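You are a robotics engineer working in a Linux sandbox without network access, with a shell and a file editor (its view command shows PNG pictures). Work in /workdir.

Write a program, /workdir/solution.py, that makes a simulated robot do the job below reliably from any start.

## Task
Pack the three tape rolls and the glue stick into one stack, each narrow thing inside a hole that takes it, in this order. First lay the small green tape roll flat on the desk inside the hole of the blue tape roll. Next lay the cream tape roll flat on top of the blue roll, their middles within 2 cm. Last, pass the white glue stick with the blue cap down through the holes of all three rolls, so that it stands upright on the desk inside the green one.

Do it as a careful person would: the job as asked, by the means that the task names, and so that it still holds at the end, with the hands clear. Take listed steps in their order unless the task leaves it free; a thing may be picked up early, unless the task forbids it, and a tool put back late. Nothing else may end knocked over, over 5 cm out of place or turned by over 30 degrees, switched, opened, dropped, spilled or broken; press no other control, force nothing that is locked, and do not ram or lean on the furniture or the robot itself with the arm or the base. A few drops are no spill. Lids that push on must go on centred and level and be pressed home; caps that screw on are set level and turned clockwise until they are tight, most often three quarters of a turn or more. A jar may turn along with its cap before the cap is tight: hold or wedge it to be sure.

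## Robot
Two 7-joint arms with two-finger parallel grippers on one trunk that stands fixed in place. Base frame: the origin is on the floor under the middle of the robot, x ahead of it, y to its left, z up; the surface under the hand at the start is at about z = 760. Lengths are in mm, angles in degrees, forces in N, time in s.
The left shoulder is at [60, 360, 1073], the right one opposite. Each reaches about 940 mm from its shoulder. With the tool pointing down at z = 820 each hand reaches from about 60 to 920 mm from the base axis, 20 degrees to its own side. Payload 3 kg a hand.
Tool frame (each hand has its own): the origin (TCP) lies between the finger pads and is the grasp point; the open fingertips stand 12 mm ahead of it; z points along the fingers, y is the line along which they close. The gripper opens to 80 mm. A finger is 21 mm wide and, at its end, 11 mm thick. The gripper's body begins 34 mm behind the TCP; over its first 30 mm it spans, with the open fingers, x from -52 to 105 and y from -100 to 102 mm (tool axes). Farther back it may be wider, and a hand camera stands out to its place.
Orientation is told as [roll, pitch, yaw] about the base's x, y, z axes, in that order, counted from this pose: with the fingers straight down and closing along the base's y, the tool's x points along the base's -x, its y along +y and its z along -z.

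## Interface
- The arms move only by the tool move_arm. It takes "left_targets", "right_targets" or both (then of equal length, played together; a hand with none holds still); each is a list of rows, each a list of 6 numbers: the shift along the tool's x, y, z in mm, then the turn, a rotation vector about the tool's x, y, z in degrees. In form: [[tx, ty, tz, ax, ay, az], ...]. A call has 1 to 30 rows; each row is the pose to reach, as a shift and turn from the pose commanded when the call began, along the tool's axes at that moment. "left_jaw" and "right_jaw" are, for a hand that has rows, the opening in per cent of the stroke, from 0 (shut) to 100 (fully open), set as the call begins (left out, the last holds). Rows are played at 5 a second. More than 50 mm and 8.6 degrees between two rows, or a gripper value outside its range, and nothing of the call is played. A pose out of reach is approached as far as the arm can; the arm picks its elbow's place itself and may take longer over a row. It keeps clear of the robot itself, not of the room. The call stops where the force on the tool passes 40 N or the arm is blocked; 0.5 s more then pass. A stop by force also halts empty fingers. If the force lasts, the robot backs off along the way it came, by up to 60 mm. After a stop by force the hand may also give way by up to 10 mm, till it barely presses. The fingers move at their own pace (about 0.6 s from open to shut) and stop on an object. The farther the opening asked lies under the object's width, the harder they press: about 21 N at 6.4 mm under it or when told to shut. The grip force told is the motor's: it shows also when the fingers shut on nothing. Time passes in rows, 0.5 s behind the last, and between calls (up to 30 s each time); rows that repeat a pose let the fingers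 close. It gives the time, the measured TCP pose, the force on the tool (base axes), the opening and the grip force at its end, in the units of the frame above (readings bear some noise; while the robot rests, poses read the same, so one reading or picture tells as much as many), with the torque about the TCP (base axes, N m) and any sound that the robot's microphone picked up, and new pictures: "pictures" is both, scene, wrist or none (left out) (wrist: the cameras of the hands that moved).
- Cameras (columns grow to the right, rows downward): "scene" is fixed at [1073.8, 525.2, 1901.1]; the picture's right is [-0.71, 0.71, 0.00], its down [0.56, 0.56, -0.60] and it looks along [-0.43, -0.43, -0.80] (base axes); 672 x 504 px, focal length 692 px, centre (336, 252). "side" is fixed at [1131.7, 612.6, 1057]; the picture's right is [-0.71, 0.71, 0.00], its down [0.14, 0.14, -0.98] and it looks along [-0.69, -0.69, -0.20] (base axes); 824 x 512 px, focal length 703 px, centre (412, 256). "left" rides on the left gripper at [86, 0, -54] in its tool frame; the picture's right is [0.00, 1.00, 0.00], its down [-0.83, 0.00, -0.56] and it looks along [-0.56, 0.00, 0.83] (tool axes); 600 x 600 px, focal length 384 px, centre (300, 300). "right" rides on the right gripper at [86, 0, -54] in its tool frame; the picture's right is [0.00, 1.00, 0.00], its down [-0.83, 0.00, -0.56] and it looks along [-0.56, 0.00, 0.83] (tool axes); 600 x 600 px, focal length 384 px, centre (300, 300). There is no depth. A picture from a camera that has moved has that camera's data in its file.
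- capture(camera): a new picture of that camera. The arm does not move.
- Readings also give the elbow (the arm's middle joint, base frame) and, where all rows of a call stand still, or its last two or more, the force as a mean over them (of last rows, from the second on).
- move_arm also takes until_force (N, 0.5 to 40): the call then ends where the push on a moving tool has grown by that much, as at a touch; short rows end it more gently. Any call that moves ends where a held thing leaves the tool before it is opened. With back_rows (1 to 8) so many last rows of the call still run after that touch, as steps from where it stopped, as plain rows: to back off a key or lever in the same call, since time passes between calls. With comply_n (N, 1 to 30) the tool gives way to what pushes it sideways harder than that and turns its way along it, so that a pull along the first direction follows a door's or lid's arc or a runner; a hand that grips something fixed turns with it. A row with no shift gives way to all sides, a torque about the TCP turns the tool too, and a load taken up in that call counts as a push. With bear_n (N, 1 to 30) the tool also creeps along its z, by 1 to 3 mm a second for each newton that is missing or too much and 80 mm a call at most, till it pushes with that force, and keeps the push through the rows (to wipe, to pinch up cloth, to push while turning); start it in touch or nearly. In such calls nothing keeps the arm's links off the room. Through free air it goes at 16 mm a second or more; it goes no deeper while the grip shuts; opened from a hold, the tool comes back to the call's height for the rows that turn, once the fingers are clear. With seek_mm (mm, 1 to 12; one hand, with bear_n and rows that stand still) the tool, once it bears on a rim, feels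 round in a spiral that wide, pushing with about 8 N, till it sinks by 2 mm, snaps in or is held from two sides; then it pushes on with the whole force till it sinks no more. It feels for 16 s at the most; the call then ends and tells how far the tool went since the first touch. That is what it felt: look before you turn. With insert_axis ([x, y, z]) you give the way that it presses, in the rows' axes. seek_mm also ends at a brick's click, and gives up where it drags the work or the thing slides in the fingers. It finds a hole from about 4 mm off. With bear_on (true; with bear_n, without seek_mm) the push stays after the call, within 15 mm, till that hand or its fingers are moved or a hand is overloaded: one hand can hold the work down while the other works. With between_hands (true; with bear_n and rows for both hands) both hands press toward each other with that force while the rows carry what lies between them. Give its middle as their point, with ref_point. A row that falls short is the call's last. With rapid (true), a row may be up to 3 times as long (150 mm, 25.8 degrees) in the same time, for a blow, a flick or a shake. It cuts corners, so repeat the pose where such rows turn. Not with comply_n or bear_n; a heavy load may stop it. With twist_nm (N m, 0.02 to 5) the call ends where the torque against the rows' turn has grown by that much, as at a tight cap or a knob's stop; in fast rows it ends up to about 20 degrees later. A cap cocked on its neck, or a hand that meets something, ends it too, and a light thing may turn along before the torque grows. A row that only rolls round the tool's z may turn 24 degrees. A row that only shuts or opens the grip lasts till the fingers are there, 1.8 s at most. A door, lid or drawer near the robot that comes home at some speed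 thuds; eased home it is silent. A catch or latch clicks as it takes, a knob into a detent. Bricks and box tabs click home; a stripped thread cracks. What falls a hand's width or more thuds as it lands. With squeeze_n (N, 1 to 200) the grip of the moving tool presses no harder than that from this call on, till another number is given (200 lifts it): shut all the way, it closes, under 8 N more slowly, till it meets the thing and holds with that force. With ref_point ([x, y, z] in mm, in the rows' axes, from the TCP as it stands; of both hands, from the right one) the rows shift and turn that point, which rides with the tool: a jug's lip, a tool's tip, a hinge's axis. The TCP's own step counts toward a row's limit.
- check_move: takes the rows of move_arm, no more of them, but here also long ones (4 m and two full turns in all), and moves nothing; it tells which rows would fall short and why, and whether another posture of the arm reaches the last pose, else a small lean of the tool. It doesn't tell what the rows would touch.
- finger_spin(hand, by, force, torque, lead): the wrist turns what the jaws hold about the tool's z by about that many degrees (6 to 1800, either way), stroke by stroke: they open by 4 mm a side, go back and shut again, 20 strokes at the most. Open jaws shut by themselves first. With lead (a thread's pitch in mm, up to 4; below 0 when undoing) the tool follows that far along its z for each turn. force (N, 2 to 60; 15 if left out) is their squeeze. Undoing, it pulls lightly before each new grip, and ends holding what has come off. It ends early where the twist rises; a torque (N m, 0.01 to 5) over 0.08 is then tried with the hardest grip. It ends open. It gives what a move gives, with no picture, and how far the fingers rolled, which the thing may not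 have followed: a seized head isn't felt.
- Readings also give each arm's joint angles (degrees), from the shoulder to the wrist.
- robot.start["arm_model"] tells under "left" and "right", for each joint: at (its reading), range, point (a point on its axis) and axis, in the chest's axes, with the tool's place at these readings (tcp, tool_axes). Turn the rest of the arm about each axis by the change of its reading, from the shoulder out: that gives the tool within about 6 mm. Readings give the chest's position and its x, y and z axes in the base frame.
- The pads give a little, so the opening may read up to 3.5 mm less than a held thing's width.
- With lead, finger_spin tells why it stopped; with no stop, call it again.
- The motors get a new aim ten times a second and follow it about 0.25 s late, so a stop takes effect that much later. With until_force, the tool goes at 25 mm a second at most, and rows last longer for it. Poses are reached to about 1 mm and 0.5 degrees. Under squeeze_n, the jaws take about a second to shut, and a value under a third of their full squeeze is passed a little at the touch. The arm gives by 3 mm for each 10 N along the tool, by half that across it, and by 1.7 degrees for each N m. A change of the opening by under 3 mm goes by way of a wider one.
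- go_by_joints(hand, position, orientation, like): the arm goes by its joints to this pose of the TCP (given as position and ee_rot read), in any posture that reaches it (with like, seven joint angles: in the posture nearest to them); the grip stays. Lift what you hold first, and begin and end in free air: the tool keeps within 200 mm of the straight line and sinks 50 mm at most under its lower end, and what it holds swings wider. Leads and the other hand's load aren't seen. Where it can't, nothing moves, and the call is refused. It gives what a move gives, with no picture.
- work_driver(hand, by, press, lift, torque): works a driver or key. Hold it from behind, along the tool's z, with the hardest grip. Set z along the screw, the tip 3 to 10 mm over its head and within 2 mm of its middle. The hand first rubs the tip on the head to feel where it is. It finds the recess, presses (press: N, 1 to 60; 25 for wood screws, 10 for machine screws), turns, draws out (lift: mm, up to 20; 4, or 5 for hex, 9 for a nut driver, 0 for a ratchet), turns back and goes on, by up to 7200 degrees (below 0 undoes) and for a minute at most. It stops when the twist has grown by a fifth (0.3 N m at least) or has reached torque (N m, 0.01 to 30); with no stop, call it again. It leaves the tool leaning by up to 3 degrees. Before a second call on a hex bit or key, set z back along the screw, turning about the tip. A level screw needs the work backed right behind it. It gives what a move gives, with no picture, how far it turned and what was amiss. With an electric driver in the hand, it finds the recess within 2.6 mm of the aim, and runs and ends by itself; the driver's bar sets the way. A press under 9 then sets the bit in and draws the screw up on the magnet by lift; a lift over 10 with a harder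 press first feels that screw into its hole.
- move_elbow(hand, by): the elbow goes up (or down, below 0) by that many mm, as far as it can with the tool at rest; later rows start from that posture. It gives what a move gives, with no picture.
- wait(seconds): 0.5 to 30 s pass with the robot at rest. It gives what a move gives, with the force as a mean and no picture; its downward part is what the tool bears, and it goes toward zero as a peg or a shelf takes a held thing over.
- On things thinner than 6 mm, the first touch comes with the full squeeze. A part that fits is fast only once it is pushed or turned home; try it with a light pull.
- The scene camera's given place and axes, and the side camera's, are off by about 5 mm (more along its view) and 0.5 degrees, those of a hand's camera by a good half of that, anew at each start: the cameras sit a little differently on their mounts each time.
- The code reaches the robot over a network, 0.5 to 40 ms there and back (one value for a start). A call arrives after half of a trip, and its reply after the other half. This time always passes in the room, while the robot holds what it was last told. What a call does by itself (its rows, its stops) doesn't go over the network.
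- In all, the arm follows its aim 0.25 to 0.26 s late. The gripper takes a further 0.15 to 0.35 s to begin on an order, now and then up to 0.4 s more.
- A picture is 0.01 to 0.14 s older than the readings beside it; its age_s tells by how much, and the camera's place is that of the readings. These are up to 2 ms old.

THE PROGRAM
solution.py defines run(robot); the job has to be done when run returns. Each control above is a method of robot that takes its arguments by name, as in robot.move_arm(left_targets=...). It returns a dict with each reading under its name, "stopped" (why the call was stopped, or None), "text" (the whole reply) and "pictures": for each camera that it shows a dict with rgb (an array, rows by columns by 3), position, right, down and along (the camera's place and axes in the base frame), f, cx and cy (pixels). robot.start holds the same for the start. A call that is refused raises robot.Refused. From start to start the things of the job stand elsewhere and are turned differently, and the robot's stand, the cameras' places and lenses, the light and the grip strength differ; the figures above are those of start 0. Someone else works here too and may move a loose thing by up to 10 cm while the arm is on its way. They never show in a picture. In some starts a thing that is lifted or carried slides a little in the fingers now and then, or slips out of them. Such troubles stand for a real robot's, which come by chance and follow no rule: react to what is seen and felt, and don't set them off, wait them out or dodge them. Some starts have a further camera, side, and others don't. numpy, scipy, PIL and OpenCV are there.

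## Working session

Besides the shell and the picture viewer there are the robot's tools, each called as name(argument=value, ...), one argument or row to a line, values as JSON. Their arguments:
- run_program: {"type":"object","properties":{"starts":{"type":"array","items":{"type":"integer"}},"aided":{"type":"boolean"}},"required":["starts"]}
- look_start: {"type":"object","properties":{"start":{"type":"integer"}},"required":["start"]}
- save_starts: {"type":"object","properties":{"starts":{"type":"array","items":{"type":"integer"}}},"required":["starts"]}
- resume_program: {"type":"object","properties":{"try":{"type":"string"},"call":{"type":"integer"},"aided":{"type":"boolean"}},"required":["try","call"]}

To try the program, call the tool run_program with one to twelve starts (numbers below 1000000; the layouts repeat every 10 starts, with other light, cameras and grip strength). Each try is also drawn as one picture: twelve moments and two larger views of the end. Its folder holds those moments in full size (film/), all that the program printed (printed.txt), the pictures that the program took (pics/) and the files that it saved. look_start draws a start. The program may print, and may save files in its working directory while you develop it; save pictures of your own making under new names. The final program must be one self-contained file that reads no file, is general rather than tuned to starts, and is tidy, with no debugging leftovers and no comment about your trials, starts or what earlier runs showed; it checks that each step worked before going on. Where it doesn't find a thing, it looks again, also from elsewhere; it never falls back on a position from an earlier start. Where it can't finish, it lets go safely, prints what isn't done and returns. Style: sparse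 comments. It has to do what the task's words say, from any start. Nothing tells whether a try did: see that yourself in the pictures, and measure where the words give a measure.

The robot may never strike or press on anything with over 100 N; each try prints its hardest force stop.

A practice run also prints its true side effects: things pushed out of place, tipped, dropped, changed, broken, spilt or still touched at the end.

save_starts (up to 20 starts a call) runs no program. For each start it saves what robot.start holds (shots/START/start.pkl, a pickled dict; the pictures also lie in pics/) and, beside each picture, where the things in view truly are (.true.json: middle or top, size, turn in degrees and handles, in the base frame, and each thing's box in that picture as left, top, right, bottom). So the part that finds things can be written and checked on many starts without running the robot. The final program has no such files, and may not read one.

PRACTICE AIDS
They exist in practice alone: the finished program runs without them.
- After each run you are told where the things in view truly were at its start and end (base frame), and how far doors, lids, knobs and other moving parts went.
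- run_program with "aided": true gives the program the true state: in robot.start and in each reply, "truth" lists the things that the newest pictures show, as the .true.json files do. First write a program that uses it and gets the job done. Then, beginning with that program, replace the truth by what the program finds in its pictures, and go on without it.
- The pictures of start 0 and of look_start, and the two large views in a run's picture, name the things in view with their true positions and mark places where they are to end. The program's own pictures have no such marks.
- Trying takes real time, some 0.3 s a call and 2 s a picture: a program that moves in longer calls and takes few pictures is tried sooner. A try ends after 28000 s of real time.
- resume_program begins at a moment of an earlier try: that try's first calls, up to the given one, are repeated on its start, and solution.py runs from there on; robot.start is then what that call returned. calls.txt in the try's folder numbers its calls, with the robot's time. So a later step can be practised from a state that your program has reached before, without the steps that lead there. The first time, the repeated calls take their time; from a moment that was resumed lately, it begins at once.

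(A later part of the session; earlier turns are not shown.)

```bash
        points, room = bare_desk(self.look_at(hand, middle, 0, 1020), around(middle, 220))
        points, room = points.reshape(-1, 3), room.ravel() - (ROLLS[name].outer if name in ROLLS else 25)
        things = self.obstacles(name)
        gap = (cdist(points[:, :2], things[:, :2]) - things[:, 4]).min(1)
        reach = np.max([np.linalg.norm((points - h.shoulder)[:, :2], axis=1) for h in self.hands], axis=0)
        score = np.minimum(room, 45) + 0.4 * np.minimum(gap, 130) - np.maximum(reach - 730, 0)
        score -= 0.02 * np.linalg.norm(points - self.known[name].point, axis=1)
        score[(room < 12) | (gap < 45) | (reach > 785) | (points[:, 0] < 560)] = -np.inf
        if score.max() == -np.inf:
            raise Trouble("no bare place on the desk was seen")
        return resting(name, points[score.argmax()])

    # Handling

    def confirm(self, view, name, shift, turn=6):
        """Measure a thing again; it must be where it was."""
        last = self.known[name]
        pose = self.sight(view, name)
        if not pose:
            self.doubtful.add(name)
            raise Trouble(f"the {LABEL[name]} isn't seen where it was")
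        if differ(pose, last, shift, turn):
            raise Trouble(f"the {LABEL[name]} isn't where it was")
        return pose

    def pick(self, hand, name, grip):
        def hover(stance):
            if name == "stick" and tilt(self.known[name].axis) > 40:
                return shifted(stance, UP * 45)
            return shifted(stance, -frame(stance)[:, 2] * (50 if name == "stick" else 32))

        loose = 2 if tilt(self.known[name].axis) < 1 else 5
        above = hover(grip_stance(name, self.known[name], grip))
        self.travel(hand, lifted_to(above, max(above.point[2] + 20, self.safe_height())), LOOSE[name])
        view = hand.look()
        self.glance(view, [name])
        stance = grip_stance(name, self.confirm(view, name, 14, 12), grip)
        if self.cost(hand, name, stance) == np.inf:
            raise Trouble(f"the way to the {LABEL[name]} isn't clear")
        hand.follow([hover(stance)])
        stance = grip_stance(name, self.confirm(hand.look(), name, 1.5 + loose, 10), grip)
        hand.settle(hover(stance))
        goal = shifted(hand.aim, stance.point - hand.now.point)
        back = hand.aim
        try:
            if hand.feel(goal) > 4 and hand.feel(goal, 2.5) > 4:
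                self.failed[name].append(grip)
                raise Trouble(f"the fingers met something above the {LABEL[name]}")
            hand.hold = to_tool(hand.now, self.known[name])
            hand.set_gap(TIGHT[name])
            width = {"green": (5, TIGHT["green"] - 0.6), "cream": (11, 24), "stick": (19, 29)}[name]
            if not width[0] < hand.gap < width[1]:
                hand.set_gap(LOOSE[name])
                raise Trouble(f"the fingers didn't get hold of the {LABEL[name]}")
        except Trouble:
            self.doubtful.add(name)
            hand.follow([back])
            raise
        hand.load = name
        self.check_hold(hand, hand.look())
        way = self.known[name].axis if tilt(self.known[name].axis) < 50 else UP
        hand.follow([shifted(hand.aim, way * 25)])

    def place(self, hand, spot=None):
        """Set the load down at the spot, or else in its seat."""
        name = hand.load
        rim = DESK if spot is not None else self.known[SEAT[name]].point[2]
        for _ in range(5):
            point = self.seat(name) if spot is None else spot
            options = self.places(hand, name, hand.hold, point, hand.aim.yaw)
            if not options:
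                raise Trouble(f"the {LABEL[name]} can't be brought to its place with this hand")
            stance = options[0][1]
            self.travel(hand, shifted(stance, UP * {"green": 80, "cream": 90, "stick": 60}[name]))
            view = hand.look()
            self.check_hold(hand, view)
            self.glance(view, [name, SEAT[name]])
            if spot is not None:
                break
            if not self.sight(view, SEAT[name]):
                self.doubtful.add(SEAT[name])
                raise Trouble(f"the {LABEL[SEAT[name]]} isn't seen where it was")
            if apart(self.seat(name), point) < 8:
                point = self.seat(name)
                if self.lower(hand, point, stance.yaw, rim):
                    break
        else:
            raise Trouble(f"the place for the {LABEL[name]} kept changing")
        if spot is not None:
            self.lower(hand, point, stance.yaw, rim, False)
        stance = place_stance(hand.hold, point, stance.yaw)
        hand.settle(lifted_to(stance, hand.now.point[2]))
        goal = shifted(hand.aim, UP * (stance.point[2] - 10 - hand.now.point[2]))
        left = hand.feel(goal, 3)
        if left > 16:
            left = hand.feel(goal, 2)
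        if left > 16 or left == 0:
            self.check_hold(hand, hand.look())
            if abs(self.known[name].point[2] - point[2]) > 6 or left == 0:
                hand.follow([shifted(hand.aim, UP * 30)])
                return False
        self.let_go(hand)
        return True

    def lower(self, hand, point, yaw, rim, watch=True):
        """Bring the load to just above the rim; tells whether the stack has stayed where it was."""
        name = hand.load
        stance = place_stance(hand.hold, point, yaw)
        rise = rim - point[2] + (0 if name == "stick" else ROLLS[name].height) + 14
        hand.follow([lifted_to(stance, hand.aim.point[2])])
        hand.feel(shifted(stance, UP * rise), 5)
        view = hand.look()
        self.check_hold(hand, view)
        if not watch:
            return True
        if name == "cream":
            return outline_stayed(view, "blue", self.known["blue"])
        top = "blue" if name == "green" else "cream"
        pose = fit_roll(view, top, self.known[top].point, least=0.3)
        return bool(pose) and apart(pose.point, self.known[top].point) < 4

    def let_go(self, hand):
        name, seat = hand.load, hand.aim
        self.known[name] = to_base(hand.now, hand.hold)
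        hand.set_gap(LOOSE[name])
        hand.load = None
        self.doubtful.add(name)
        if name == "green":
            for twist in (20, -20, 40, None):
                hand.follow([shifted(seat, UP * 18)])
                pose = fit_roll(hand.look(), name, self.known[name].point)
                if pose and abs(pose.point[2] - self.known[name].point[2]) < 5 or twist is None:
                    break
                hand.feel(seat)
                hand.follow([seat._replace(yaw=seat.yaw + twist), seat])
        hand.follow([shifted(seat, -frame(seat)[:, 2] * 45)])
        hand.follow([lifted_to(hand.aim, self.safe_height() + 15)])
        view = hand.look()
        for other in (SEAT[name], name):
            self.sight(view, other)

    def put_down(self, hand):
        """Set a load that can't go on to its place down on bare desk."""
        name = hand.load
        hand.follow([shifted(hand.aim, UP * 40)])
        self.check_hold(hand, hand.look())
        if not self.place(hand, self.free_spot(hand, name)):
            raise Trouble(f"the {LABEL[name]} couldn't be set down")

    def recover(self):
        for hand in self.hands:
            if hand.load:
                name = hand.load
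                try:
                    self.check_hold(hand, hand.look())
                except Trouble:
                    self.known[name] = Pose(resting(name, hand.now.point), UP, 0)
                    self.doubtful.add(name)
                    hand.load = None
                else:
                    self.put_down(hand)
            if hand.aim.point[2] < self.safe_height():
                hand.follow([lifted_to(hand.aim, self.safe_height())])

    def bring(self, name):
        """Bring a thing to its seat, or to a bare place from which that can be done."""
        pose = self.known[name]
        plan = self.plan(name, self.seat(name), plain=True) if name != "stick" or tilt(pose.axis) < 8 else None
        spot = None
        if not plan:
            if name != "stick" and self.stick_in_way(name):
                name = "stick"
            spot = self.free_spot(self.nearest_hand(self.known[name].point), name)
            plan = self.plan(name, spot)
            if not plan:
                self.doubtful.add(name)
                raise Trouble(f"no clear grip on the {LABEL[name]} was found")
        hand, grip = plan
        if not hand.calibrated:
            self.calibrate(hand)
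            return
        self.pick(hand, name, grip)
        for _ in range(3):
            if self.place(hand, spot):
                self.tries[name] += spot is None
                return
        raise Trouble(f"the {LABEL[name]} didn't go down into its place")

    def stick_in_way(self, name):
        stick = self.known["stick"]
        line = stick.point + np.linspace(0, STICK_LENGTH, 5)[:, None] * stick.axis
        return min(apart(p, self.known[n].point) for p in line for n in (name, "blue")) < 85

    def inspect(self):
        """Look at the finished stack once more."""
        hand = self.nearest_hand(self.known["blue"].point, min(self.hands, key=lambda h: abs(h.aim.point[1])))
        view = self.look_at(hand, self.known["blue"].point + 20 * heading(0), 0, self.safe_height() + 50)
        for name in ORDER:
            if not self.sight(view, name) and name != "green":
                self.doubtful.add(name)
        return not self.doubtful and not self.pending()

    def work(self):
        self.survey()
        for _ in range(40):
            try:
                self.recover()
                for name in LABEL:
                    if name in self.doubtful:
                        self.search(name, min(self.hands, key=lambda h: abs(h.aim.point[1])))
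                if self.pending():
                    self.bring(self.pending()[0])
                elif self.inspect():
                    return
            except Trouble as trouble:
                print(f"Trying again: {trouble}.")
        raise Stuck("too many steps failed")

    def withdraw(self):
        """Let go of anything still held, at its support, and take the hands away."""
        for hand in self.hands:
            try:
                if hand.load:
                    hand.feel(lifted_to(hand.aim, DESK + 12))
                    self.let_go(hand)
                self.park(hand)
            except (Trouble, self.robot.Refused) as trouble:
                print(f"While withdrawing: {trouble}.")


def run(robot):
    job = Job(robot)
    try:
        job.work()
    except (Stuck, Trouble, robot.Refused) as reason:
        undone = [WISH[name] for name in ORDER if name in job.pending() or name in job.doubtful]
        print(f"Not finished, as {reason}: {'; '.join(undone) or 'the stack was not confirmed'}.")
    else:
        print("Done: the rolls are stacked and the glue stick stands inside them.")
    job.withdraw()
E
cat > p_dev.py <<'E'


import pickle as _pickle, time as _time, traceback as _tb
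_run = run
_LOG = []
_SHOTS = []
_STATE = {}


def _log(*a):
    _LOG.append(" ".join(str(x) for x in a))


def _fmt(p):
    return "None" if p is None else f"{np.round(p.point, 1).tolist()} tilt {tilt(p.axis):.1f} brg {bearing(p.axis):.0f} q {p.quality:.2f}"


def _truth(name):
    out = []
    for t in _STATE.get("truth", []):
        n = {"insulating tape": "green", "glue stick": "stick", "masking tape": "mask"}.get(t["name"])
        if n == name or n == "mask" and name in ("blue", "cream"):
            out.append(f"{t['centre']} tilt {t['tilt']} z {t['foot_top_z']}")
    return " TRUE " + " ; ".join(out) if out else ""


class _Proxy:
    def __init__(self, robot):
        self._r, self.start, self.Refused, self.n = robot, robot.start, robot.Refused, 0

    def __getattr__(self, k):
        f = getattr(self._r, k)

        def call(**kw):
            r = f(**kw)
            self.n += 1
            if "truth" in r:
                _STATE["truth"] = r["truth"]
            if k == "move_arm":
                h = "left" if "left_targets" in kw else "right"
                _STATE["t"] = r["t"]
                _log(f"  #{self.n} t {r['t']} {h} rows {len(kw[h + '_targets'])}", r[h + "_position"], r[h + "_ee_rot"], "gap", r[h + "_finger_gap"],
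                     {a: b for a, b in kw.items() if "targets" not in a} or "", (r["stopped"] or "")[:70])
            elif k == "check_move":
                _log(f"  #{self.n} check", r["text"][:150])
            return r
        return call


def _wrap(cls, name, after):
    f = getattr(cls, name)

    def g(self, *a, **k):
        r = f(self, *a, **k)
        after(self, r, *a, **k)
        return r
    setattr(cls, name, g)


def _announce(cls, name):
    f = getattr(cls, name)

    def g(self, *a, **k):
        _log(name.upper(), *[x.side if isinstance(x, Hand) else np.round(x, 1) if isinstance(x, np.ndarray) else x for x in a])
        try:
            return f(self, *a, **k)
        except Trouble as e:
            _log("!!", name, e)
            raise
    setattr(cls, name, g)


_wrap(Job, "sight", lambda s, r, v, n, *a: _log("    sight", n, _fmt(r), _truth(n)))
_wrap(Job, "check_hold", lambda s, r, h, v: _log("    hold", h.load, np.round(h.hold.point, 1), np.round(h.hold.axis, 3), _fmt(s.known[h.load]), _truth(h.load)))
_wrap(Job, "survey", lambda s, r: [_log("    survey", n, _fmt(p), _truth(n)) for n, p in s.known.items()])
_wrap(Job, "search", lambda s, r, n, *a: _log("    found", n, _fmt(s.known[n]), _truth(n)))
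_wrap(Job, "lower", lambda s, r, *a: _log("    lower ->", r))
_wrap(Job, "place", lambda s, r, *a: _log("    place ->", r))
_wrap(Hand, "calibrate", lambda s, r, sg, lv: _log("    mount", s.calibrated, np.round(s.mount[0], 2), [np.round(p, 1).tolist() for _, p in sg]))
_wrap(Hand, "view_of", lambda s, r, p, st: _SHOTS.append(dict(n=s.robot.n, side=s.side, pic=p, origin=r.origin, axes=r.axes, load=s.load, now=tuple(st), truth=_STATE.get("truth"), cal=s.calibrated)))
for _n in ("pick", "place", "search", "calibrate", "free_spot", "put_down", "inspect", "let_go", "bring"):
    _announce(Job, _n)


def run(robot):
    _LOG.clear(); _SHOTS.clear(); _STATE.clear()
    _STATE["truth"] = robot.start.get("truth", [])
    t0 = _time.process_time()
    try:
        proxy = _Proxy(robot)
        globals().get("_scenario", lambda r: None)(proxy)
        _run(proxy)
    except Exception:
        print(_tb.format_exc()[-900:])
    finally:
        _log("cpu", _time.process_time() - t0)
        open("log.txt", "w").write("\n".join(_LOG))
        for s in _SHOTS:
            s["pic"] = {k: v for k, v in s["pic"].items() if k != "rgb"}
        _pickle.dump(_SHOTS, open("shots.pkl", "wb"))
E
cat > mk.sh <<'E'
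#!/bin/sh
cd /workdir
cat p_vision.py p_motion.py p_job.py > clean.py
if [ "$1" = clean ]; then cp clean.py solution.py; else cat clean.py p_dev.py $2 > solution.py; fi
python3 -c "import solution"
E
chmod +x mk.sh; ./mk.sh dev; sed -i 's/find_upright(v)/find_standing(v)/; s/f=find_roll(v,n); r=f and f\[1\]\/ROLLS\[n\].core; f=f and f\[0\];/f=find_roll(v,n); r=f and f.point[2];/' t3.py; OMP_NUM_THREADS=1 python3 t3.py 0 20
```

```text
0 scene cream FALSE [619.0, -430.0, 772.0] (array([ 584., -500.,  725.]), np.float64(0.56), np.float64(724.76))
0 scene stick miss [777.0, 155.0, 808.0] None
1 left stick miss [583.0, 178.0, 808.0] None
2 scene cream miss [603.0, -345.0, 772.0] None
4 scene cream FALSE [700.0, -524.0, 772.0] (array([ 682., -583.,  748.]), np.float64(0.66), np.float64(747.97))
6 scene cream FALSE [573.0, -325.0, 772.0] (array([ 549., -397.,  742.]), np.float64(0.66), np.float64(741.58))
11 right cream FALSE [627.0, -390.0, 772.0] (array([ 639., -391.,  768.]), np.float64(0.88), np.float64(768.46))
14 scene cream miss [700.0, -524.0, 772.0] None
15 scene cream FALSE [604.0, -402.0, 772.0] (array([ 570., -445.,  748.]), np.float64(0.6), np.float64(748.07))
16 scene cream FALSE [573.0, -325.0, 772.0] (array([ 594., -368.,  754.]), np.float64(0.67), np.float64(753.68))
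16 left stick miss [540.0, 147.0, 808.0] None
17 scene cream FALSE [652.0, -483.0, 772.0] (array([ 624., -540.,  748.]), np.float64(0.7), np.float64(748.45))
18 scene stick miss [691.0, 19.0, 808.0] None
(False, 'blue', 'ok') 27 [0.42 0.52 1.   1.  ]
(False, 'blue', 'out') 13 [0. 0. 0. 0.]
(False, 'cream', 'FALSE') 1 [0.88 0.88 0.88 0.88]
(False, 'cream', 'ok') 19 [0.75 0.79 0.9  1.  ]
(False, 'cream', 'out') 20 [0. 0. 0. 0.]
(False, 'green', 'ok') 22 [0.44 0.5  1.   1.  ]
(False, 'green', 'out') 18 [0. 0. 0. 0.]
(False, 'stick', 'miss') 2 [0. 0. 0. 0.]
(False, 'stick', 'ok') 16 [0.47 0.51 0.74 0.99]
(False, 'stick', 'out') 22 [0. 0. 0. 0.]
(True, 'blue', 'ok') 20 [1. 1. 1. 1.]
(True, 'cream', 'FALSE') 6 [0.56 0.58 0.66 0.7 ]
(True, 'cream', 'miss') 2 [0. 0. 0. 0.]
(True, 'cream', 'ok') 12 [0.57 0.61 0.67 0.92]
(True, 'green', 'ok') 20 [1. 1. 1. 1.]
(True, 'stick', 'miss') 2 [0. 0. 0. 0.]
(True, 'stick', 'ok') 18 [0.42 0.42 0.62 0.93]
```

```bash
cd /workdir && ls && wc -l p_*.py && cat mk.sh && cat p_vision.py
```

```text
base.py
clean.py
mk.sh
o1.txt
o2.txt
p_dev.py
p_job.py
p_motion.py
p_vision.py
pics
rect.py
runs
sh.py
shots
solution.py
start0
t1.py
t2.py
t3.py
t4.py
  100 p_dev.py
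  516 p_job.py
  218 p_motion.py
  383 p_vision.py
 1217 total
#!/bin/sh
cd /workdir
cat p_vision.py p_motion.py p_job.py > clean.py
if [ "$1" = clean ]; then cp clean.py solution.py; else cat clean.py p_dev.py $2 > solution.py; fi
python3 -c "import solution"
"""Nest three tape rolls and a glue stick in one stack. Lengths in mm, angles in degrees."""
from collections import namedtuple

import cv2
import numpy as np
from scipy import ndimage
from scipy.optimize import least_squares
from scipy.spatial.distance import cdist
from scipy.spatial.transform import Rotation

DESK = 760.0
UP = np.array([0.0, 0.0, 1.0])
AREA = ((450.0, 930.0), (-760.0, 520.0))

Roll = namedtuple("Roll", "outer core hole height")
ROLLS = {
    "blue": Roll(55.5, 41.0, 38.0, 25.0),
    "cream": Roll(55.5, 41.0, 38.0, 25.0),
    "green": Roll(31.0, 20.5, 17.5, 19.0),
}
STICK_LENGTH, STICK_RADIUS = 97.0, 12.4
STICK_BAND = (17.0, 21.0)  # heights of the blue band's edges
CAP = ((60.0, 12.4), (95.0, 12.4), (97.0, 10.0), (97.5, 3.0))  # height and radius

# point: the middle of a roll's top face, or of the stick's foot
Pose = namedtuple("Pose", "point axis quality")


def unit(v):
    v = np.asarray(v, float)
    return v / np.maximum(np.linalg.norm(v, axis=-1, keepdims=True), 1e-9)


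def apart(a, b):
    return float(np.hypot(a[0] - b[0], a[1] - b[1]))


def heading(angle):
    return np.array([np.cos(np.radians(angle)), np.sin(np.radians(angle)), 0.0])


def bearing(v):
    return float(np.degrees(np.arctan2(v[1], v[0])))


def tilt(axis):
    return float(np.degrees(np.arccos(np.clip(axis[2], -1, 1))))


def spokes(axis, count):
    a = unit(np.cross(axis, np.eye(3)[np.argmin(np.abs(axis))]))
    t = np.linspace(0, 2 * np.pi, count, endpoint=False)[:, None]
    return np.cos(t) * a + np.sin(t) * np.cross(axis, a)


def ramp(x, low, high):
    return np.clip((x - low) / (high - low), 0, 1)


def spin(vector):
    return Rotation.from_rotvec(vector, degrees=True).as_matrix()


def lean_to(axis):
    """The rotation vector that takes the vertical to this axis."""
    return unit(np.cross(UP, axis)) * tilt(axis)


def at_height(point, z):
    return np.array([point[0], point[1], z])


def around(point, span):
    return tuple((c - span, c + span) for c in point[:2])


def differ(a, b, shift, turn):
    return np.linalg.norm(a.point - b.point) > shift or a.axis @ b.axis < np.cos(np.radians(turn))


def best(poses):
    return max(filter(None, poses), key=lambda pose: pose.quality, default=None)


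class View:
    """A white-balanced picture with its camera's place."""

    def __init__(self, picture, origin=None, axes=None):
        self.origin = np.array(picture["position"], float) if origin is None else origin
        self.axes = camera_axes(picture) if axes is None else axes
        self.f = picture["f"]
        self.centre = np.array([picture["cx"], picture["cy"]])
        rgb = cv2.GaussianBlur(np.asarray(picture["rgb"], np.float32), (0, 0), 0.7)
        few = rgb[::4, ::4].reshape(-1, 3) + 1
        top = few.max(1)
        grey = few[(few.min(1) > 0.72 * top) & (top > min(np.median(top), 150)) & (top < 250)]
        if len(grey) > 100:
            rgb = rgb / np.median(grey / grey.mean(1, keepdims=True), axis=0)
        r, g, b = rgb.transpose(2, 0, 1)
        light = rgb.mean(2) + 8
        yellow, red = ((r + g) / 2 - b) / light, (r - g) / light
        self.light = light / np.percentile(light[::4, ::4], 80)
        self.edge = {"blue": (b - r) / 100, "green": (g - r) / 60, "cream": -4 * yellow}
        self.paint = {
            "blue": ramp(np.minimum(b - r, 2 * (b - g)) / light, 0.25, 0.5),
            "green": ramp((g - np.maximum(r, b)) / light, 0.1, 0.25),
            "cream": ramp(yellow, 0.03, 0.08) * ramp(yellow, 0.36, 0.28)
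            * ramp(red, 0.16, 0.1) * ramp(red, -0.09, -0.04) * ramp(self.light, 0.4, 0.6),
            "card": ramp(yellow, 0.16, 0.26) * ramp(red, -0.02, 0.04),
            "white": ramp(np.hypot(yellow, red), 0.22, 0.12) * ramp(self.light, 0.25, 0.45),
        }

    def project(self, points):
        d = (points - self.origin) @ self.axes
        return self.centre + self.f * d[..., :2] / np.maximum(d[..., 2:], 1e-3)

    def rays(self, pixels):
        flat = (pixels - self.centre) / self.f
        return np.concatenate([flat, np.ones_like(flat[..., :1])], -1) @ self.axes.T

    def on_plane(self, pixels, point, normal=UP):
        rays = self.rays(pixels)
        return self.origin + rays * (((point - self.origin) @ normal) / (rays @ normal))[..., None]

    def shows(self, pixels):
        return np.all((pixels > 1) & (pixels < np.array(self.light.shape[::-1]) - 1), axis=-1)

    def read(self, image, pixels):
        return ndimage.map_coordinates(image, [pixels[..., 1] - 0.5, pixels[..., 0] - 0.5], order=1)

    def colour(self, name, points):
        return self.read(self.paint[name], self.project(np.atleast_2d(points)))

    def trace(self, name, start, end):
        """Where the colour rises most steeply on each line of pixels, and which rises are clear."""
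        length = np.linalg.norm(end - start, axis=1)
        count = int(np.clip(4 * length.max(), 12, 240))
        line = start[:, None] + (end - start)[:, None] * np.linspace(0, 1, count)[:, None]
        step = np.maximum(length, 1e-3) / (count - 1)
        slope = ndimage.gaussian_filter1d(
            self.read(self.edge[name], line), 0.7 / np.median(step), axis=1, order=1, mode="nearest")
        rows, peak = np.arange(len(line)), slope.argmax(1)
        rise = slope[rows, peak] / step
        clear = (peak > 0) & (peak < count - 1) & self.shows(start) & self.shows(end)
        return line[rows, peak], clear & (rise > max(0.02, 0.25 * np.percentile(rise, 80)))


def camera_axes(picture):
    return Rotation.from_matrix(np.column_stack([picture[k] for k in ("right", "down", "along")])).as_matrix()


def grid(level, step, area):
    x, y = np.meshgrid(*(np.arange(low, high, step) for low, high in area), indexing="ij")
    return np.stack([x, y, np.full_like(x, level)], -1)


def peaks(score, least, count):
    tops = np.argwhere((score == ndimage.maximum_filter(score, 11)) & (score > least))
    return sorted(map(tuple, tops), key=lambda at: -score[at])[:count]


def ring_mean(image, step, low, high):
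    span = np.arange(-np.ceil(high / step), np.ceil(high / step) + 1) * step
    radius = np.hypot(*np.meshgrid(span, span))
    ring = ((radius >= low) & (radius <= high)).astype(np.float32)
    return cv2.filter2D(image, -1, ring / ring.sum(), borderType=cv2.BORDER_CONSTANT)


def roll_guesses(view, name, level, area):
    """Places on that level where a ring of tape surrounds a card core."""
    roll, step = ROLLS[name], 2.0
    points = grid(level, step, area)
    tape, card = view.colour(name, points), view.colour("card", points)
    score = ring_mean(tape, step, roll.core + 1, roll.outer - 2) - ring_mean(tape, step, roll.core - 9, roll.core - 1)
    score *= 0.3 + ring_mean(card, step, roll.hole - 2, roll.core)
    return [points[at] for at in peaks(score, 0.06, 3)]


def fit_roll(view, name, point, axis=UP, may_tilt=False, least=0.4):
    """Fit a circle to the seam between a roll's core and its tape."""
    roll, count = ROLLS[name], 96
    across = spokes(axis, 4)[:2]

    def unpack(x):
        return point + x[:3], unit(axis + x[3:] @ across / 50) if may_tilt else axis

    def misses(x, pixels):
        middle, normal = unpack(x)
        return np.linalg.norm(view.on_plane(pixels, middle, normal) - middle, axis=1) - roll.core

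    x = np.zeros(5 if may_tilt else 3)
    grain = np.linalg.norm(point - view.origin) / view.f
    for reach in (9, 6, 3, 2):
        middle, normal = unpack(x)
        out, reach = spokes(normal, count), max(reach, 2.5 * grain)
        pixels, clear = view.trace(name, view.project(middle + out * (roll.core - reach)),
                                   view.project(middle + out * (roll.core + reach)))
        if clear.sum() < 0.75 * least * count:
            return None
        pixels = pixels[clear]
        x = least_squares(lambda v: np.r_[misses(v, pixels), 0.01 * v], x,
                          loss="cauchy", f_scale=reach / 6, max_nfev=20).x
    middle, normal = unpack(x)
    quality = np.sum(np.abs(misses(x, pixels)) < 0.4 + 0.6 * grain) / count
    out = spokes(normal, count)
    tape = view.colour(name, middle + out * (roll.core + 5)).mean()
    card = max(view.colour("card", middle + out * (roll.core - inset)).mean() for inset in (1.5, 3, 5))
    if quality < least or tape < 0.85 * least or card < 0.12:
        return None
    return Pose(middle, normal, quality)


def onto_level(view, pose, level):
    return pose._replace(point=view.on_plane(view.project(pose.point), UP * level))


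def find_roll(view, name, area=AREA, raw=False):
    """A roll's pose. Unless raw, one that lies flat is put on the level where it must rest."""
    levels = DESK + ROLLS[name].height + np.array([0, ROLLS["blue"].height])
    found = None
    for level in (levels[0], levels[1], levels.mean()):
        for guess in roll_guesses(view, name, level, area):
            flat = fit_roll(view, name, guess)
            if not flat or flat.quality < 0.85:
                tilted = fit_roll(view, name, flat.point if flat else guess, may_tilt=True, least=0.5)
                if tilted and 5 < tilt(tilted.axis) < 50 and tilted.quality > (flat.quality + 0.15 if flat else 0):
                    flat = tilted
            slack = 0.06 * (view.origin[2] - DESK)
            if flat and levels[0] - slack < flat.point[2] < levels[1] + 30 + slack:
                found = best([found, flat])
            if found and found.quality > 0.75:
                break
        if found and found.quality > 0.6:
            break
    if found and not raw and tilt(found.axis) < 1:
        slack = max(4, 0.05 * (view.origin[2] - DESK) - 4)
        for level in levels:
            if abs(found.point[2] - level) < slack:
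                return onto_level(view, found, level)
    return found


def outline_stayed(view, name, pose):
    """Whether the roll's foot, on the camera's side, is still where the pose says."""
    out = np.array([heading(bearing(view.origin - pose.point) + a) for a in range(-40, 41, 4)])
    foot, outer = pose.point - UP * ROLLS[name].height, ROLLS[name].outer
    _, clear = view.trace(name, view.project(foot + out * (outer + 6)), view.project(foot + out * (outer - 6)))
    beyond = view.colour(name, foot + out * (outer + 9)).mean()
    return clear.mean() > 0.5 and beyond < 0.2 and view.colour(name, foot + out * (outer - 6)).mean() > 0.3


def facing(view, foot, axis):
    """Unit vectors across the stick: toward the camera, and sideways."""
    side = unit(np.cross(axis, view.origin - foot - 60 * axis))
    return np.cross(side, axis), side


def stick_marks(view, foot, axis):
    """Points on the cap's outline and the band's edges, with picture directions that lead out of the blue."""
    out = spokes(axis, 32)
    solid = np.concatenate([foot + h * axis + r * out for h, r in CAP])
    corners = solid[cv2.convexHull(view.project(solid).astype(np.float32), returnPoints=False)[:, 0]]
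    steps = np.roll(corners, -1, 0) - corners
    sides = view.project(corners + steps) - view.project(corners)
    lengths = np.linalg.norm(sides, axis=1)
    along = (np.arange(72) + 0.5) / 72 * lengths.sum()
    k = np.searchsorted(np.cumsum(lengths), along)
    share = 1 - (np.cumsum(lengths)[k] - along) / lengths[k]
    points, normals = [corners[k] + steps[k] * share[:, None]], [unit(sides[k, ::-1] * [1, -1])]
    front, side = facing(view, foot, axis)
    turn = np.linspace(-1, 1, 9)[:, None]
    arc, tangent = np.cos(turn) * front + np.sin(turn) * side, np.cos(turn) * side - np.sin(turn) * front
    for height, way in zip(STICK_BAND, (-1, 1)):
        edge = foot + height * axis + STICK_RADIUS * arc
        pixels = view.project(edge)
        normal = unit((view.project(edge + tangent) - pixels)[:, ::-1] * [1, -1])
        points.append(edge)
        normals.append(normal * np.sign(np.sum(normal * (view.project(edge + way * axis) - pixels), 1))[:, None])
    return np.concatenate(points), np.concatenate(normals)


def fit_stick(view, foot, axis, shifts=np.eye(3), turns=None):
    """Fit the stick's blue edges; it may move along the shifts and about the turns (any, if left out)."""
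    turns = spokes(axis, 4)[:2] if turns is None else np.reshape(turns, (-1, 3))
    grain = np.linalg.norm(foot + 75 * axis - view.origin) / view.f

    def moved(x, points):
        pivot = foot + 75 * axis
        return pivot + (points - pivot) @ spin(x[len(shifts):] @ turns).T + x[:len(shifts)] @ shifts

    def misses(x):
        return np.sum((view.project(moved(x, points)) - pixels) * normals, axis=1)[clear] * grain

    for reach in (8, 6, 4, 2.5, 1.5):
        points, normals = stick_marks(view, foot, axis)
        rim, span = view.project(points), normals * max(reach / grain, 2.5)
        pixels, clear = view.trace("blue", rim + span, rim - span)
        if clear.mean() < 0.3:
            return None
        fit = least_squares(lambda x: np.r_[misses(x), 0.03 * x], np.zeros(len(shifts) + len(turns)),
                            loss="cauchy", f_scale=reach / 6, max_nfev=15)
        foot, tip = moved(fit.x, np.array([foot, foot + axis]))
        axis = tip - foot
    quality = np.sum(np.abs(fit.fun[:clear.sum()]) < 0.4 + 0.6 * grain) / len(clear)
    if quality < 0.4 or stick_likeness(view, foot, axis) < 0.25:
        return None
    return Pose(foot, axis, quality)


def stick_likeness(view, foot, axis):
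    """How well the side that faces the camera shows a blue cap on a white body."""
    front, side = facing(view, foot, axis)

    def mean(name, heights, offsets):
        return np.mean([view.colour(name, foot + h * axis + o) for h in heights for o in offsets], axis=0)

    face = [STICK_RADIUS * v for v in (front, 0.7 * (front + side), 0.7 * (front - side))]
    beside = mean("blue", (70, 85), [side * 19, side * -19])
    return mean("blue", (64, 76, 90), face) * (0.2 + mean("white", (26, 42, 54), face)) * (1 - 0.7 * beside)


def fit_standing(view, foot):
    return fit_stick(view, at_height(foot, DESK), UP, np.eye(3)[:2], ())


def find_standing(view, area=AREA):
    feet = grid(DESK, 3.0, area)
    return best(fit_standing(view, feet[at]) for at in peaks(stick_likeness(view, feet, UP), 0.4, 3))


def fallen_guesses(view, area):
    """Likely poses of a stick that lies, leans or stands on something."""
    axes = np.array([UP] + [np.cos(t) * UP + np.sin(t) * heading(a) for t in np.radians([20, 40, 60, 75, 90, 105])
                            for a in range(0, 360, 12)])
    guesses = []
    for level in DESK + np.array([12.5, 35, 60, 80, 100, 125]):
        points = grid(level, 3.0, area)
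        blue = view.colour("blue", points)
        for at in peaks(ring_mean(blue, 3.0, 0, 12) - ring_mean(blue, 3.0, 22, 32), 0.45, 4):
            near = (slice(max(at[0] - 6, 0), at[0] + 7), slice(max(at[1] - 6, 0), at[1] + 7))
            middle = np.average(points[near].reshape(-1, 3), 0, blue[near].ravel())
            feet = middle - 78 * axes
            score = stick_likeness(view, feet, axes) * (feet[:, 2] > DESK - 6)
            band = [view.colour("blue", feet + h * axes + STICK_RADIUS * facing(view, feet, axes)[0])
                    for h in range(13, 26, 2)]
            score *= 1 + 0.5 * np.max(band, axis=0)
            guesses += [(score[k], feet[k], axes[k]) for k in np.argsort(-score)[:3] if score[k] > 0.5]
    return [guess[1:] for guess in sorted(guesses, key=lambda guess: -guess[0])[:14]]


def find_stick(view, area=AREA, last=None):
    """The stick's pose, tried first as standing on the desk."""
    standing = find_standing(view, area)
    if standing and standing.quality > 0.85:
        return standing
    found = best(fit_stick(view, pose.point, pose.axis) for pose in (standing, last) if pose)
    if not found or found.quality < 0.8:
        found = best([found] + [fit_stick(view, *guess) for guess in fallen_guesses(view, area)])
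    if not found or standing and standing.quality > found.quality - 0.1:
        return standing
    cap = found.point + 75 * found.axis
    if tilt(found.axis) < 6 and abs(found.point[2] - DESK) < 7:
        return fit_standing(view, found.point) or found
    if abs(found.axis[2]) < 0.25 and cap[2] < DESK + STICK_RADIUS + 10:
        axis = heading(bearing(found.axis))
        cap = view.on_plane(view.project(cap), UP * (DESK + STICK_RADIUS))
        return fit_stick(view, cap - 75 * axis, axis, np.eye(3)[:2], UP) or found
    return found if found.quality > 0.65 else None


def find(view, name, area=AREA, last=None):
    return find_stick(view, area, last) if name == "stick" else find_roll(view, name, area)


def bare_desk(view, area):
    """Points of the desk, and how far each is from anything that isn't bare desk."""
    step = 3.0
    points = grid(DESK, step, area)
    pixels = view.project(points)
    light = ndimage.median_filter(view.read(view.light, pixels), 3)
    rough = ndimage.gaussian_gradient_magnitude(np.log(light + 0.05), 1.0) > 0.07
    taken = rough | (ndimage.median_filter(view.read(view.paint["white"], pixels), 3) < 0.3) | ~view.shows(pixels)
    return points, ndimage.distance_transform_edt(np.pad(~taken, 1))[1:-1, 1:-1] * step
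```

```bash
cd /workdir && cat p_motion.py
```

```text
TOOL_DOWN = np.diag([-1.0, 1.0, -1.0])
ARM_LENGTH, WRIST_BACK, WRIST_OFFSET = 719.0, 207.0, 88.0

# The tool points down, is turned by yaw about the vertical, then leans by a level rotation vector.
Stance = namedtuple("Stance", "point yaw lean")


class Trouble(Exception):
    """A step didn't work; look again and go on."""


def frame(stance):
    return spin(stance.lean) @ spin(UP * stance.yaw) @ TOOL_DOWN


def stance_of(point, axes, near):
    lean = lean_to(-axes[:, 2])
    yaw = bearing(-(spin(-lean) @ axes)[:, 0])
    return Stance(np.array(point, float), near + (yaw - near + 180) % 360 - 180, lean)


def upright(point, yaw):
    return Stance(np.array(point, float), yaw, np.zeros(3))


def shifted(stance, by):
    return stance._replace(point=stance.point + by)


def lifted_to(stance, z):
    return stance._replace(point=at_height(stance.point, z))


def separation(a, b):
    return np.linalg.norm(a.point - b.point), np.hypot(a.yaw - b.yaw, np.linalg.norm(a.lean - b.lean))


def between(a, b, step, turn=7.5):
    """Even steps from a (left out) to b."""
    distance, angle = separation(a, b)
    count = int(max(1, np.ceil(distance / step), np.ceil(angle / turn)))
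    return [Stance(*(p + (q - p) * k / count for p, q in zip(a, b))) for k in range(1, count + 1)]


def to_tool(stance, pose):
    axes = frame(stance)
    return pose._replace(point=(pose.point - stance.point) @ axes, axis=pose.axis @ axes)


def to_base(stance, pose):
    axes = frame(stance)
    return pose._replace(point=stance.point + axes @ pose.point, axis=axes @ pose.axis)


class Hand:
    """One arm with its gripper and camera."""

    def __init__(self, robot, side):
        self.robot, self.side = robot, side
        self.sign = 1 if side == "left" else -1
        start = robot.start
        self.shoulder = np.add(start["chest position"], start["arm_model"][side]["point"][0])
        self.aim = None
        self.read(start)
        picture, axes = start["pictures"][side], frame(self.now)
        self.mount = (picture["position"] - self.now.point) @ axes, axes.T @ camera_axes(picture)
        self.calibrated = False
        self.load = self.hold = None

    def read(self, reply):
        axes = Rotation.from_euler("xyz", reply[self.side + "_ee_rot"], degrees=True).as_matrix() @ TOOL_DOWN
        self.now = stance_of(reply[self.side + "_position"], axes, self.aim.yaw if self.aim else 0)
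        self.gap = reply[self.side + "_finger_gap"]
        self.aim = self.aim or self.now

    def spare_reach(self, stance):
        along = frame(stance)[:, 2]
        wrist = stance.point - WRIST_BACK * along - self.shoulder
        across = np.linalg.norm(np.cross(wrist, along)) - WRIST_OFFSET
        return ARM_LENGTH - np.hypot(wrist @ along, across)

    def yaw_range(self, point):
        middle = bearing(point - self.shoulder) - 45 * self.sign
        return middle - 145, middle + 145

    def yaws(self, point, base=0.0):
        low, high = self.yaw_range(point)
        return [yaw for yaw in base % 15 + np.arange(-360, 360, 15) if low < yaw < high]

    def within_reach(self, point, limit=760.0):
        out = at_height(point - self.shoulder, 0)
        return point - unit(out) * max(0, np.linalg.norm(out) - limit)

    def rows(self, path):
        axes = frame(self.aim)
        return [np.r_[(s.point - self.aim.point) @ axes,
                      Rotation.from_matrix(axes.T @ frame(s)).as_rotvec(degrees=True)].tolist() for s in path]

    def can_follow(self, stances):
        path = [s for a, b in zip([self.aim] + stances, stances) for s in between(a, b, 1000, 60)]
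        try:
            return "fall short" not in self.robot.check_move(**{self.side + "_targets": self.rows(path)})["text"]
        except self.robot.Refused:
            return False

    def play(self, path, jaw=None, **options):
        """Play a path of short steps; gives why it was stopped, if it was."""
        if jaw is not None:
            options[self.side + "_jaw"] = 100 * jaw / 80
        while path:
            count = sum(separation(self.aim, s)[1] < 165 for s in path[:30])
            part, path = path[:count], path[count:]
            reply = self.robot.move_arm(**{self.side + "_targets": self.rows(part)}, **options)
            options.pop(self.side + "_jaw", None)
            passed = [self.aim] + part
            self.aim = part[-1]
            self.read(reply)
            if reply["stopped"]:
                fine = [s for a, b in zip(passed, part) for s in between(a, b, 0.5, 0.5)]
                self.aim = min(fine, key=lambda s: np.hypot(*separation(s, self.now)))
            distance, angle = separation(self.aim, self.now)
            if distance > 9 or angle > 4:
                self.aim = self.now
                return reply["stopped"] or "fell short"
            if reply["stopped"]:
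                return reply["stopped"]
        return None

    def follow(self, stances, jaw=None):
        step, turn = (25, 5) if self.load else (45, 7.5)
        path = [s for a, b in zip([self.aim] + stances, stances) for s in between(a, b, step, turn)]
        stopped = self.play(path, jaw)
        if stopped:
            raise Trouble(f"the {self.side} arm: {stopped}")

    def feel(self, stance, step=4.0):
        """Go slowly toward the stance till a touch; gives the way that is left."""
        stopped = self.play(between(self.aim, stance, step), until_force=4)
        if stopped and "left the tool" in stopped:
            raise Trouble(f"the {self.load} left the fingers")
        return float(np.linalg.norm(stance.point - self.aim.point)) if stopped else 0.0

    def settle(self, stance):
        """Correct the aim till the tool is really at the stance."""
        for _ in range(4):
            distance, angle = separation(stance, self.now)
            if distance < 0.8 and angle < 0.6:
                return
            self.follow([Stance(*(aim + want - now for aim, want, now in zip(self.aim, stance, self.now)))])

    def set_gap(self, gap):
        self.play([self.aim] * 3, gap)

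    def shoot(self):
        reply = self.robot.move_arm(**{self.side + "_targets": [[0.0] * 6]}, pictures="wrist")
        self.read(reply)
        return reply["pictures"][self.side]

    def view_of(self, picture, stance):
        axes = frame(stance)
        return View(picture, stance.point + axes @ self.mount[0], axes @ self.mount[1])

    def look(self):
        return self.view_of(self.shoot(), self.now)

    def calibrate(self, sightings, level):
        """Fit the camera's mount to sightings (stance, point) of one roll that lies still on a known level."""
        place, turn = self.mount
        stances = [(s.point, frame(s)) for s, _ in sightings]
        seen = [((point - at) @ axes - place) @ turn for (at, axes), (_, point) in zip(stances, sightings)]

        def misses(x):
            points = [at + axes @ (place + x[:3] + spin(x[3:6]) @ turn @ q) for (at, axes), q in zip(stances, seen)]
            out = []
            for point, (at, axes) in zip(points, stances):
                sight = unit(point - at - axes @ place)
                miss = point - at_height(x[6:], level)
                out += [miss @ sight / 1.2, *(miss - miss @ sight * sight) / 0.3]
            return np.r_[out, x[:3] / 3, x[3:6] / 0.35]

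        fit = least_squares(misses, np.r_[np.zeros(6), sightings[0][1][:2]])
        if np.abs(fit.fun).max() < 4.5:
            self.mount = place + fit.x[:3], spin(fit.x[3:6]) @ turn
            self.calibrated = True


def slab(xs, ys, z):
    x, y = np.meshgrid(*(np.linspace(low, high, int((high - low) / 14) + 2) for low, high in (xs, ys)))
    return np.column_stack([x.ravel(), y.ravel(), np.full(x.size, z)])


BODY = np.concatenate([slab((-35, 35), (-102, 102), -34), slab((35, 108), (-35, 35), -34),
                       slab((-52, -35), (-30, 30), -34)])


def finger_points(gap):
    return np.array([[x, side * (gap / 2 + y), z] for x in (-10.5, 0, 10.5) for side in (-1, 1)
                     for y, z in ((0, 12), (11, 12), (0, -9), (11, -9), (24, -28))])


def columns(name, pose):
    """A thing as upright columns: x, y, bottom, top and radius."""
    if name == "stick":
        line = pose.point + np.linspace(0, STICK_LENGTH, 9)[:, None] * pose.axis
        sag = STICK_RADIUS * np.hypot(*pose.axis[:2])
        return np.column_stack([line[:, :2], line[:, 2] - sag, line[:, 2] + sag, np.full(9, STICK_RADIUS)])
    roll = ROLLS[name]
    ring = pose.point + spokes(pose.axis, 32) * (roll.outer + roll.hole) / 2
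    return np.column_stack([ring[:, :2], ring[:, 2] - roll.height, ring[:, 2], np.full(32, (roll.outer - roll.hole) / 2)])


def clearance(stance, points, things):
    """The least room between these points of the hand and the things or the desk."""
    points = stance.point + points @ frame(stance).T
    beside = cdist(points[:, :2], things[:, :2]) - things[:, 4]
    return np.maximum(beside, points[:, 2:] - things[:, 3]).min(initial=points[:, 2].min() - DESK)
```

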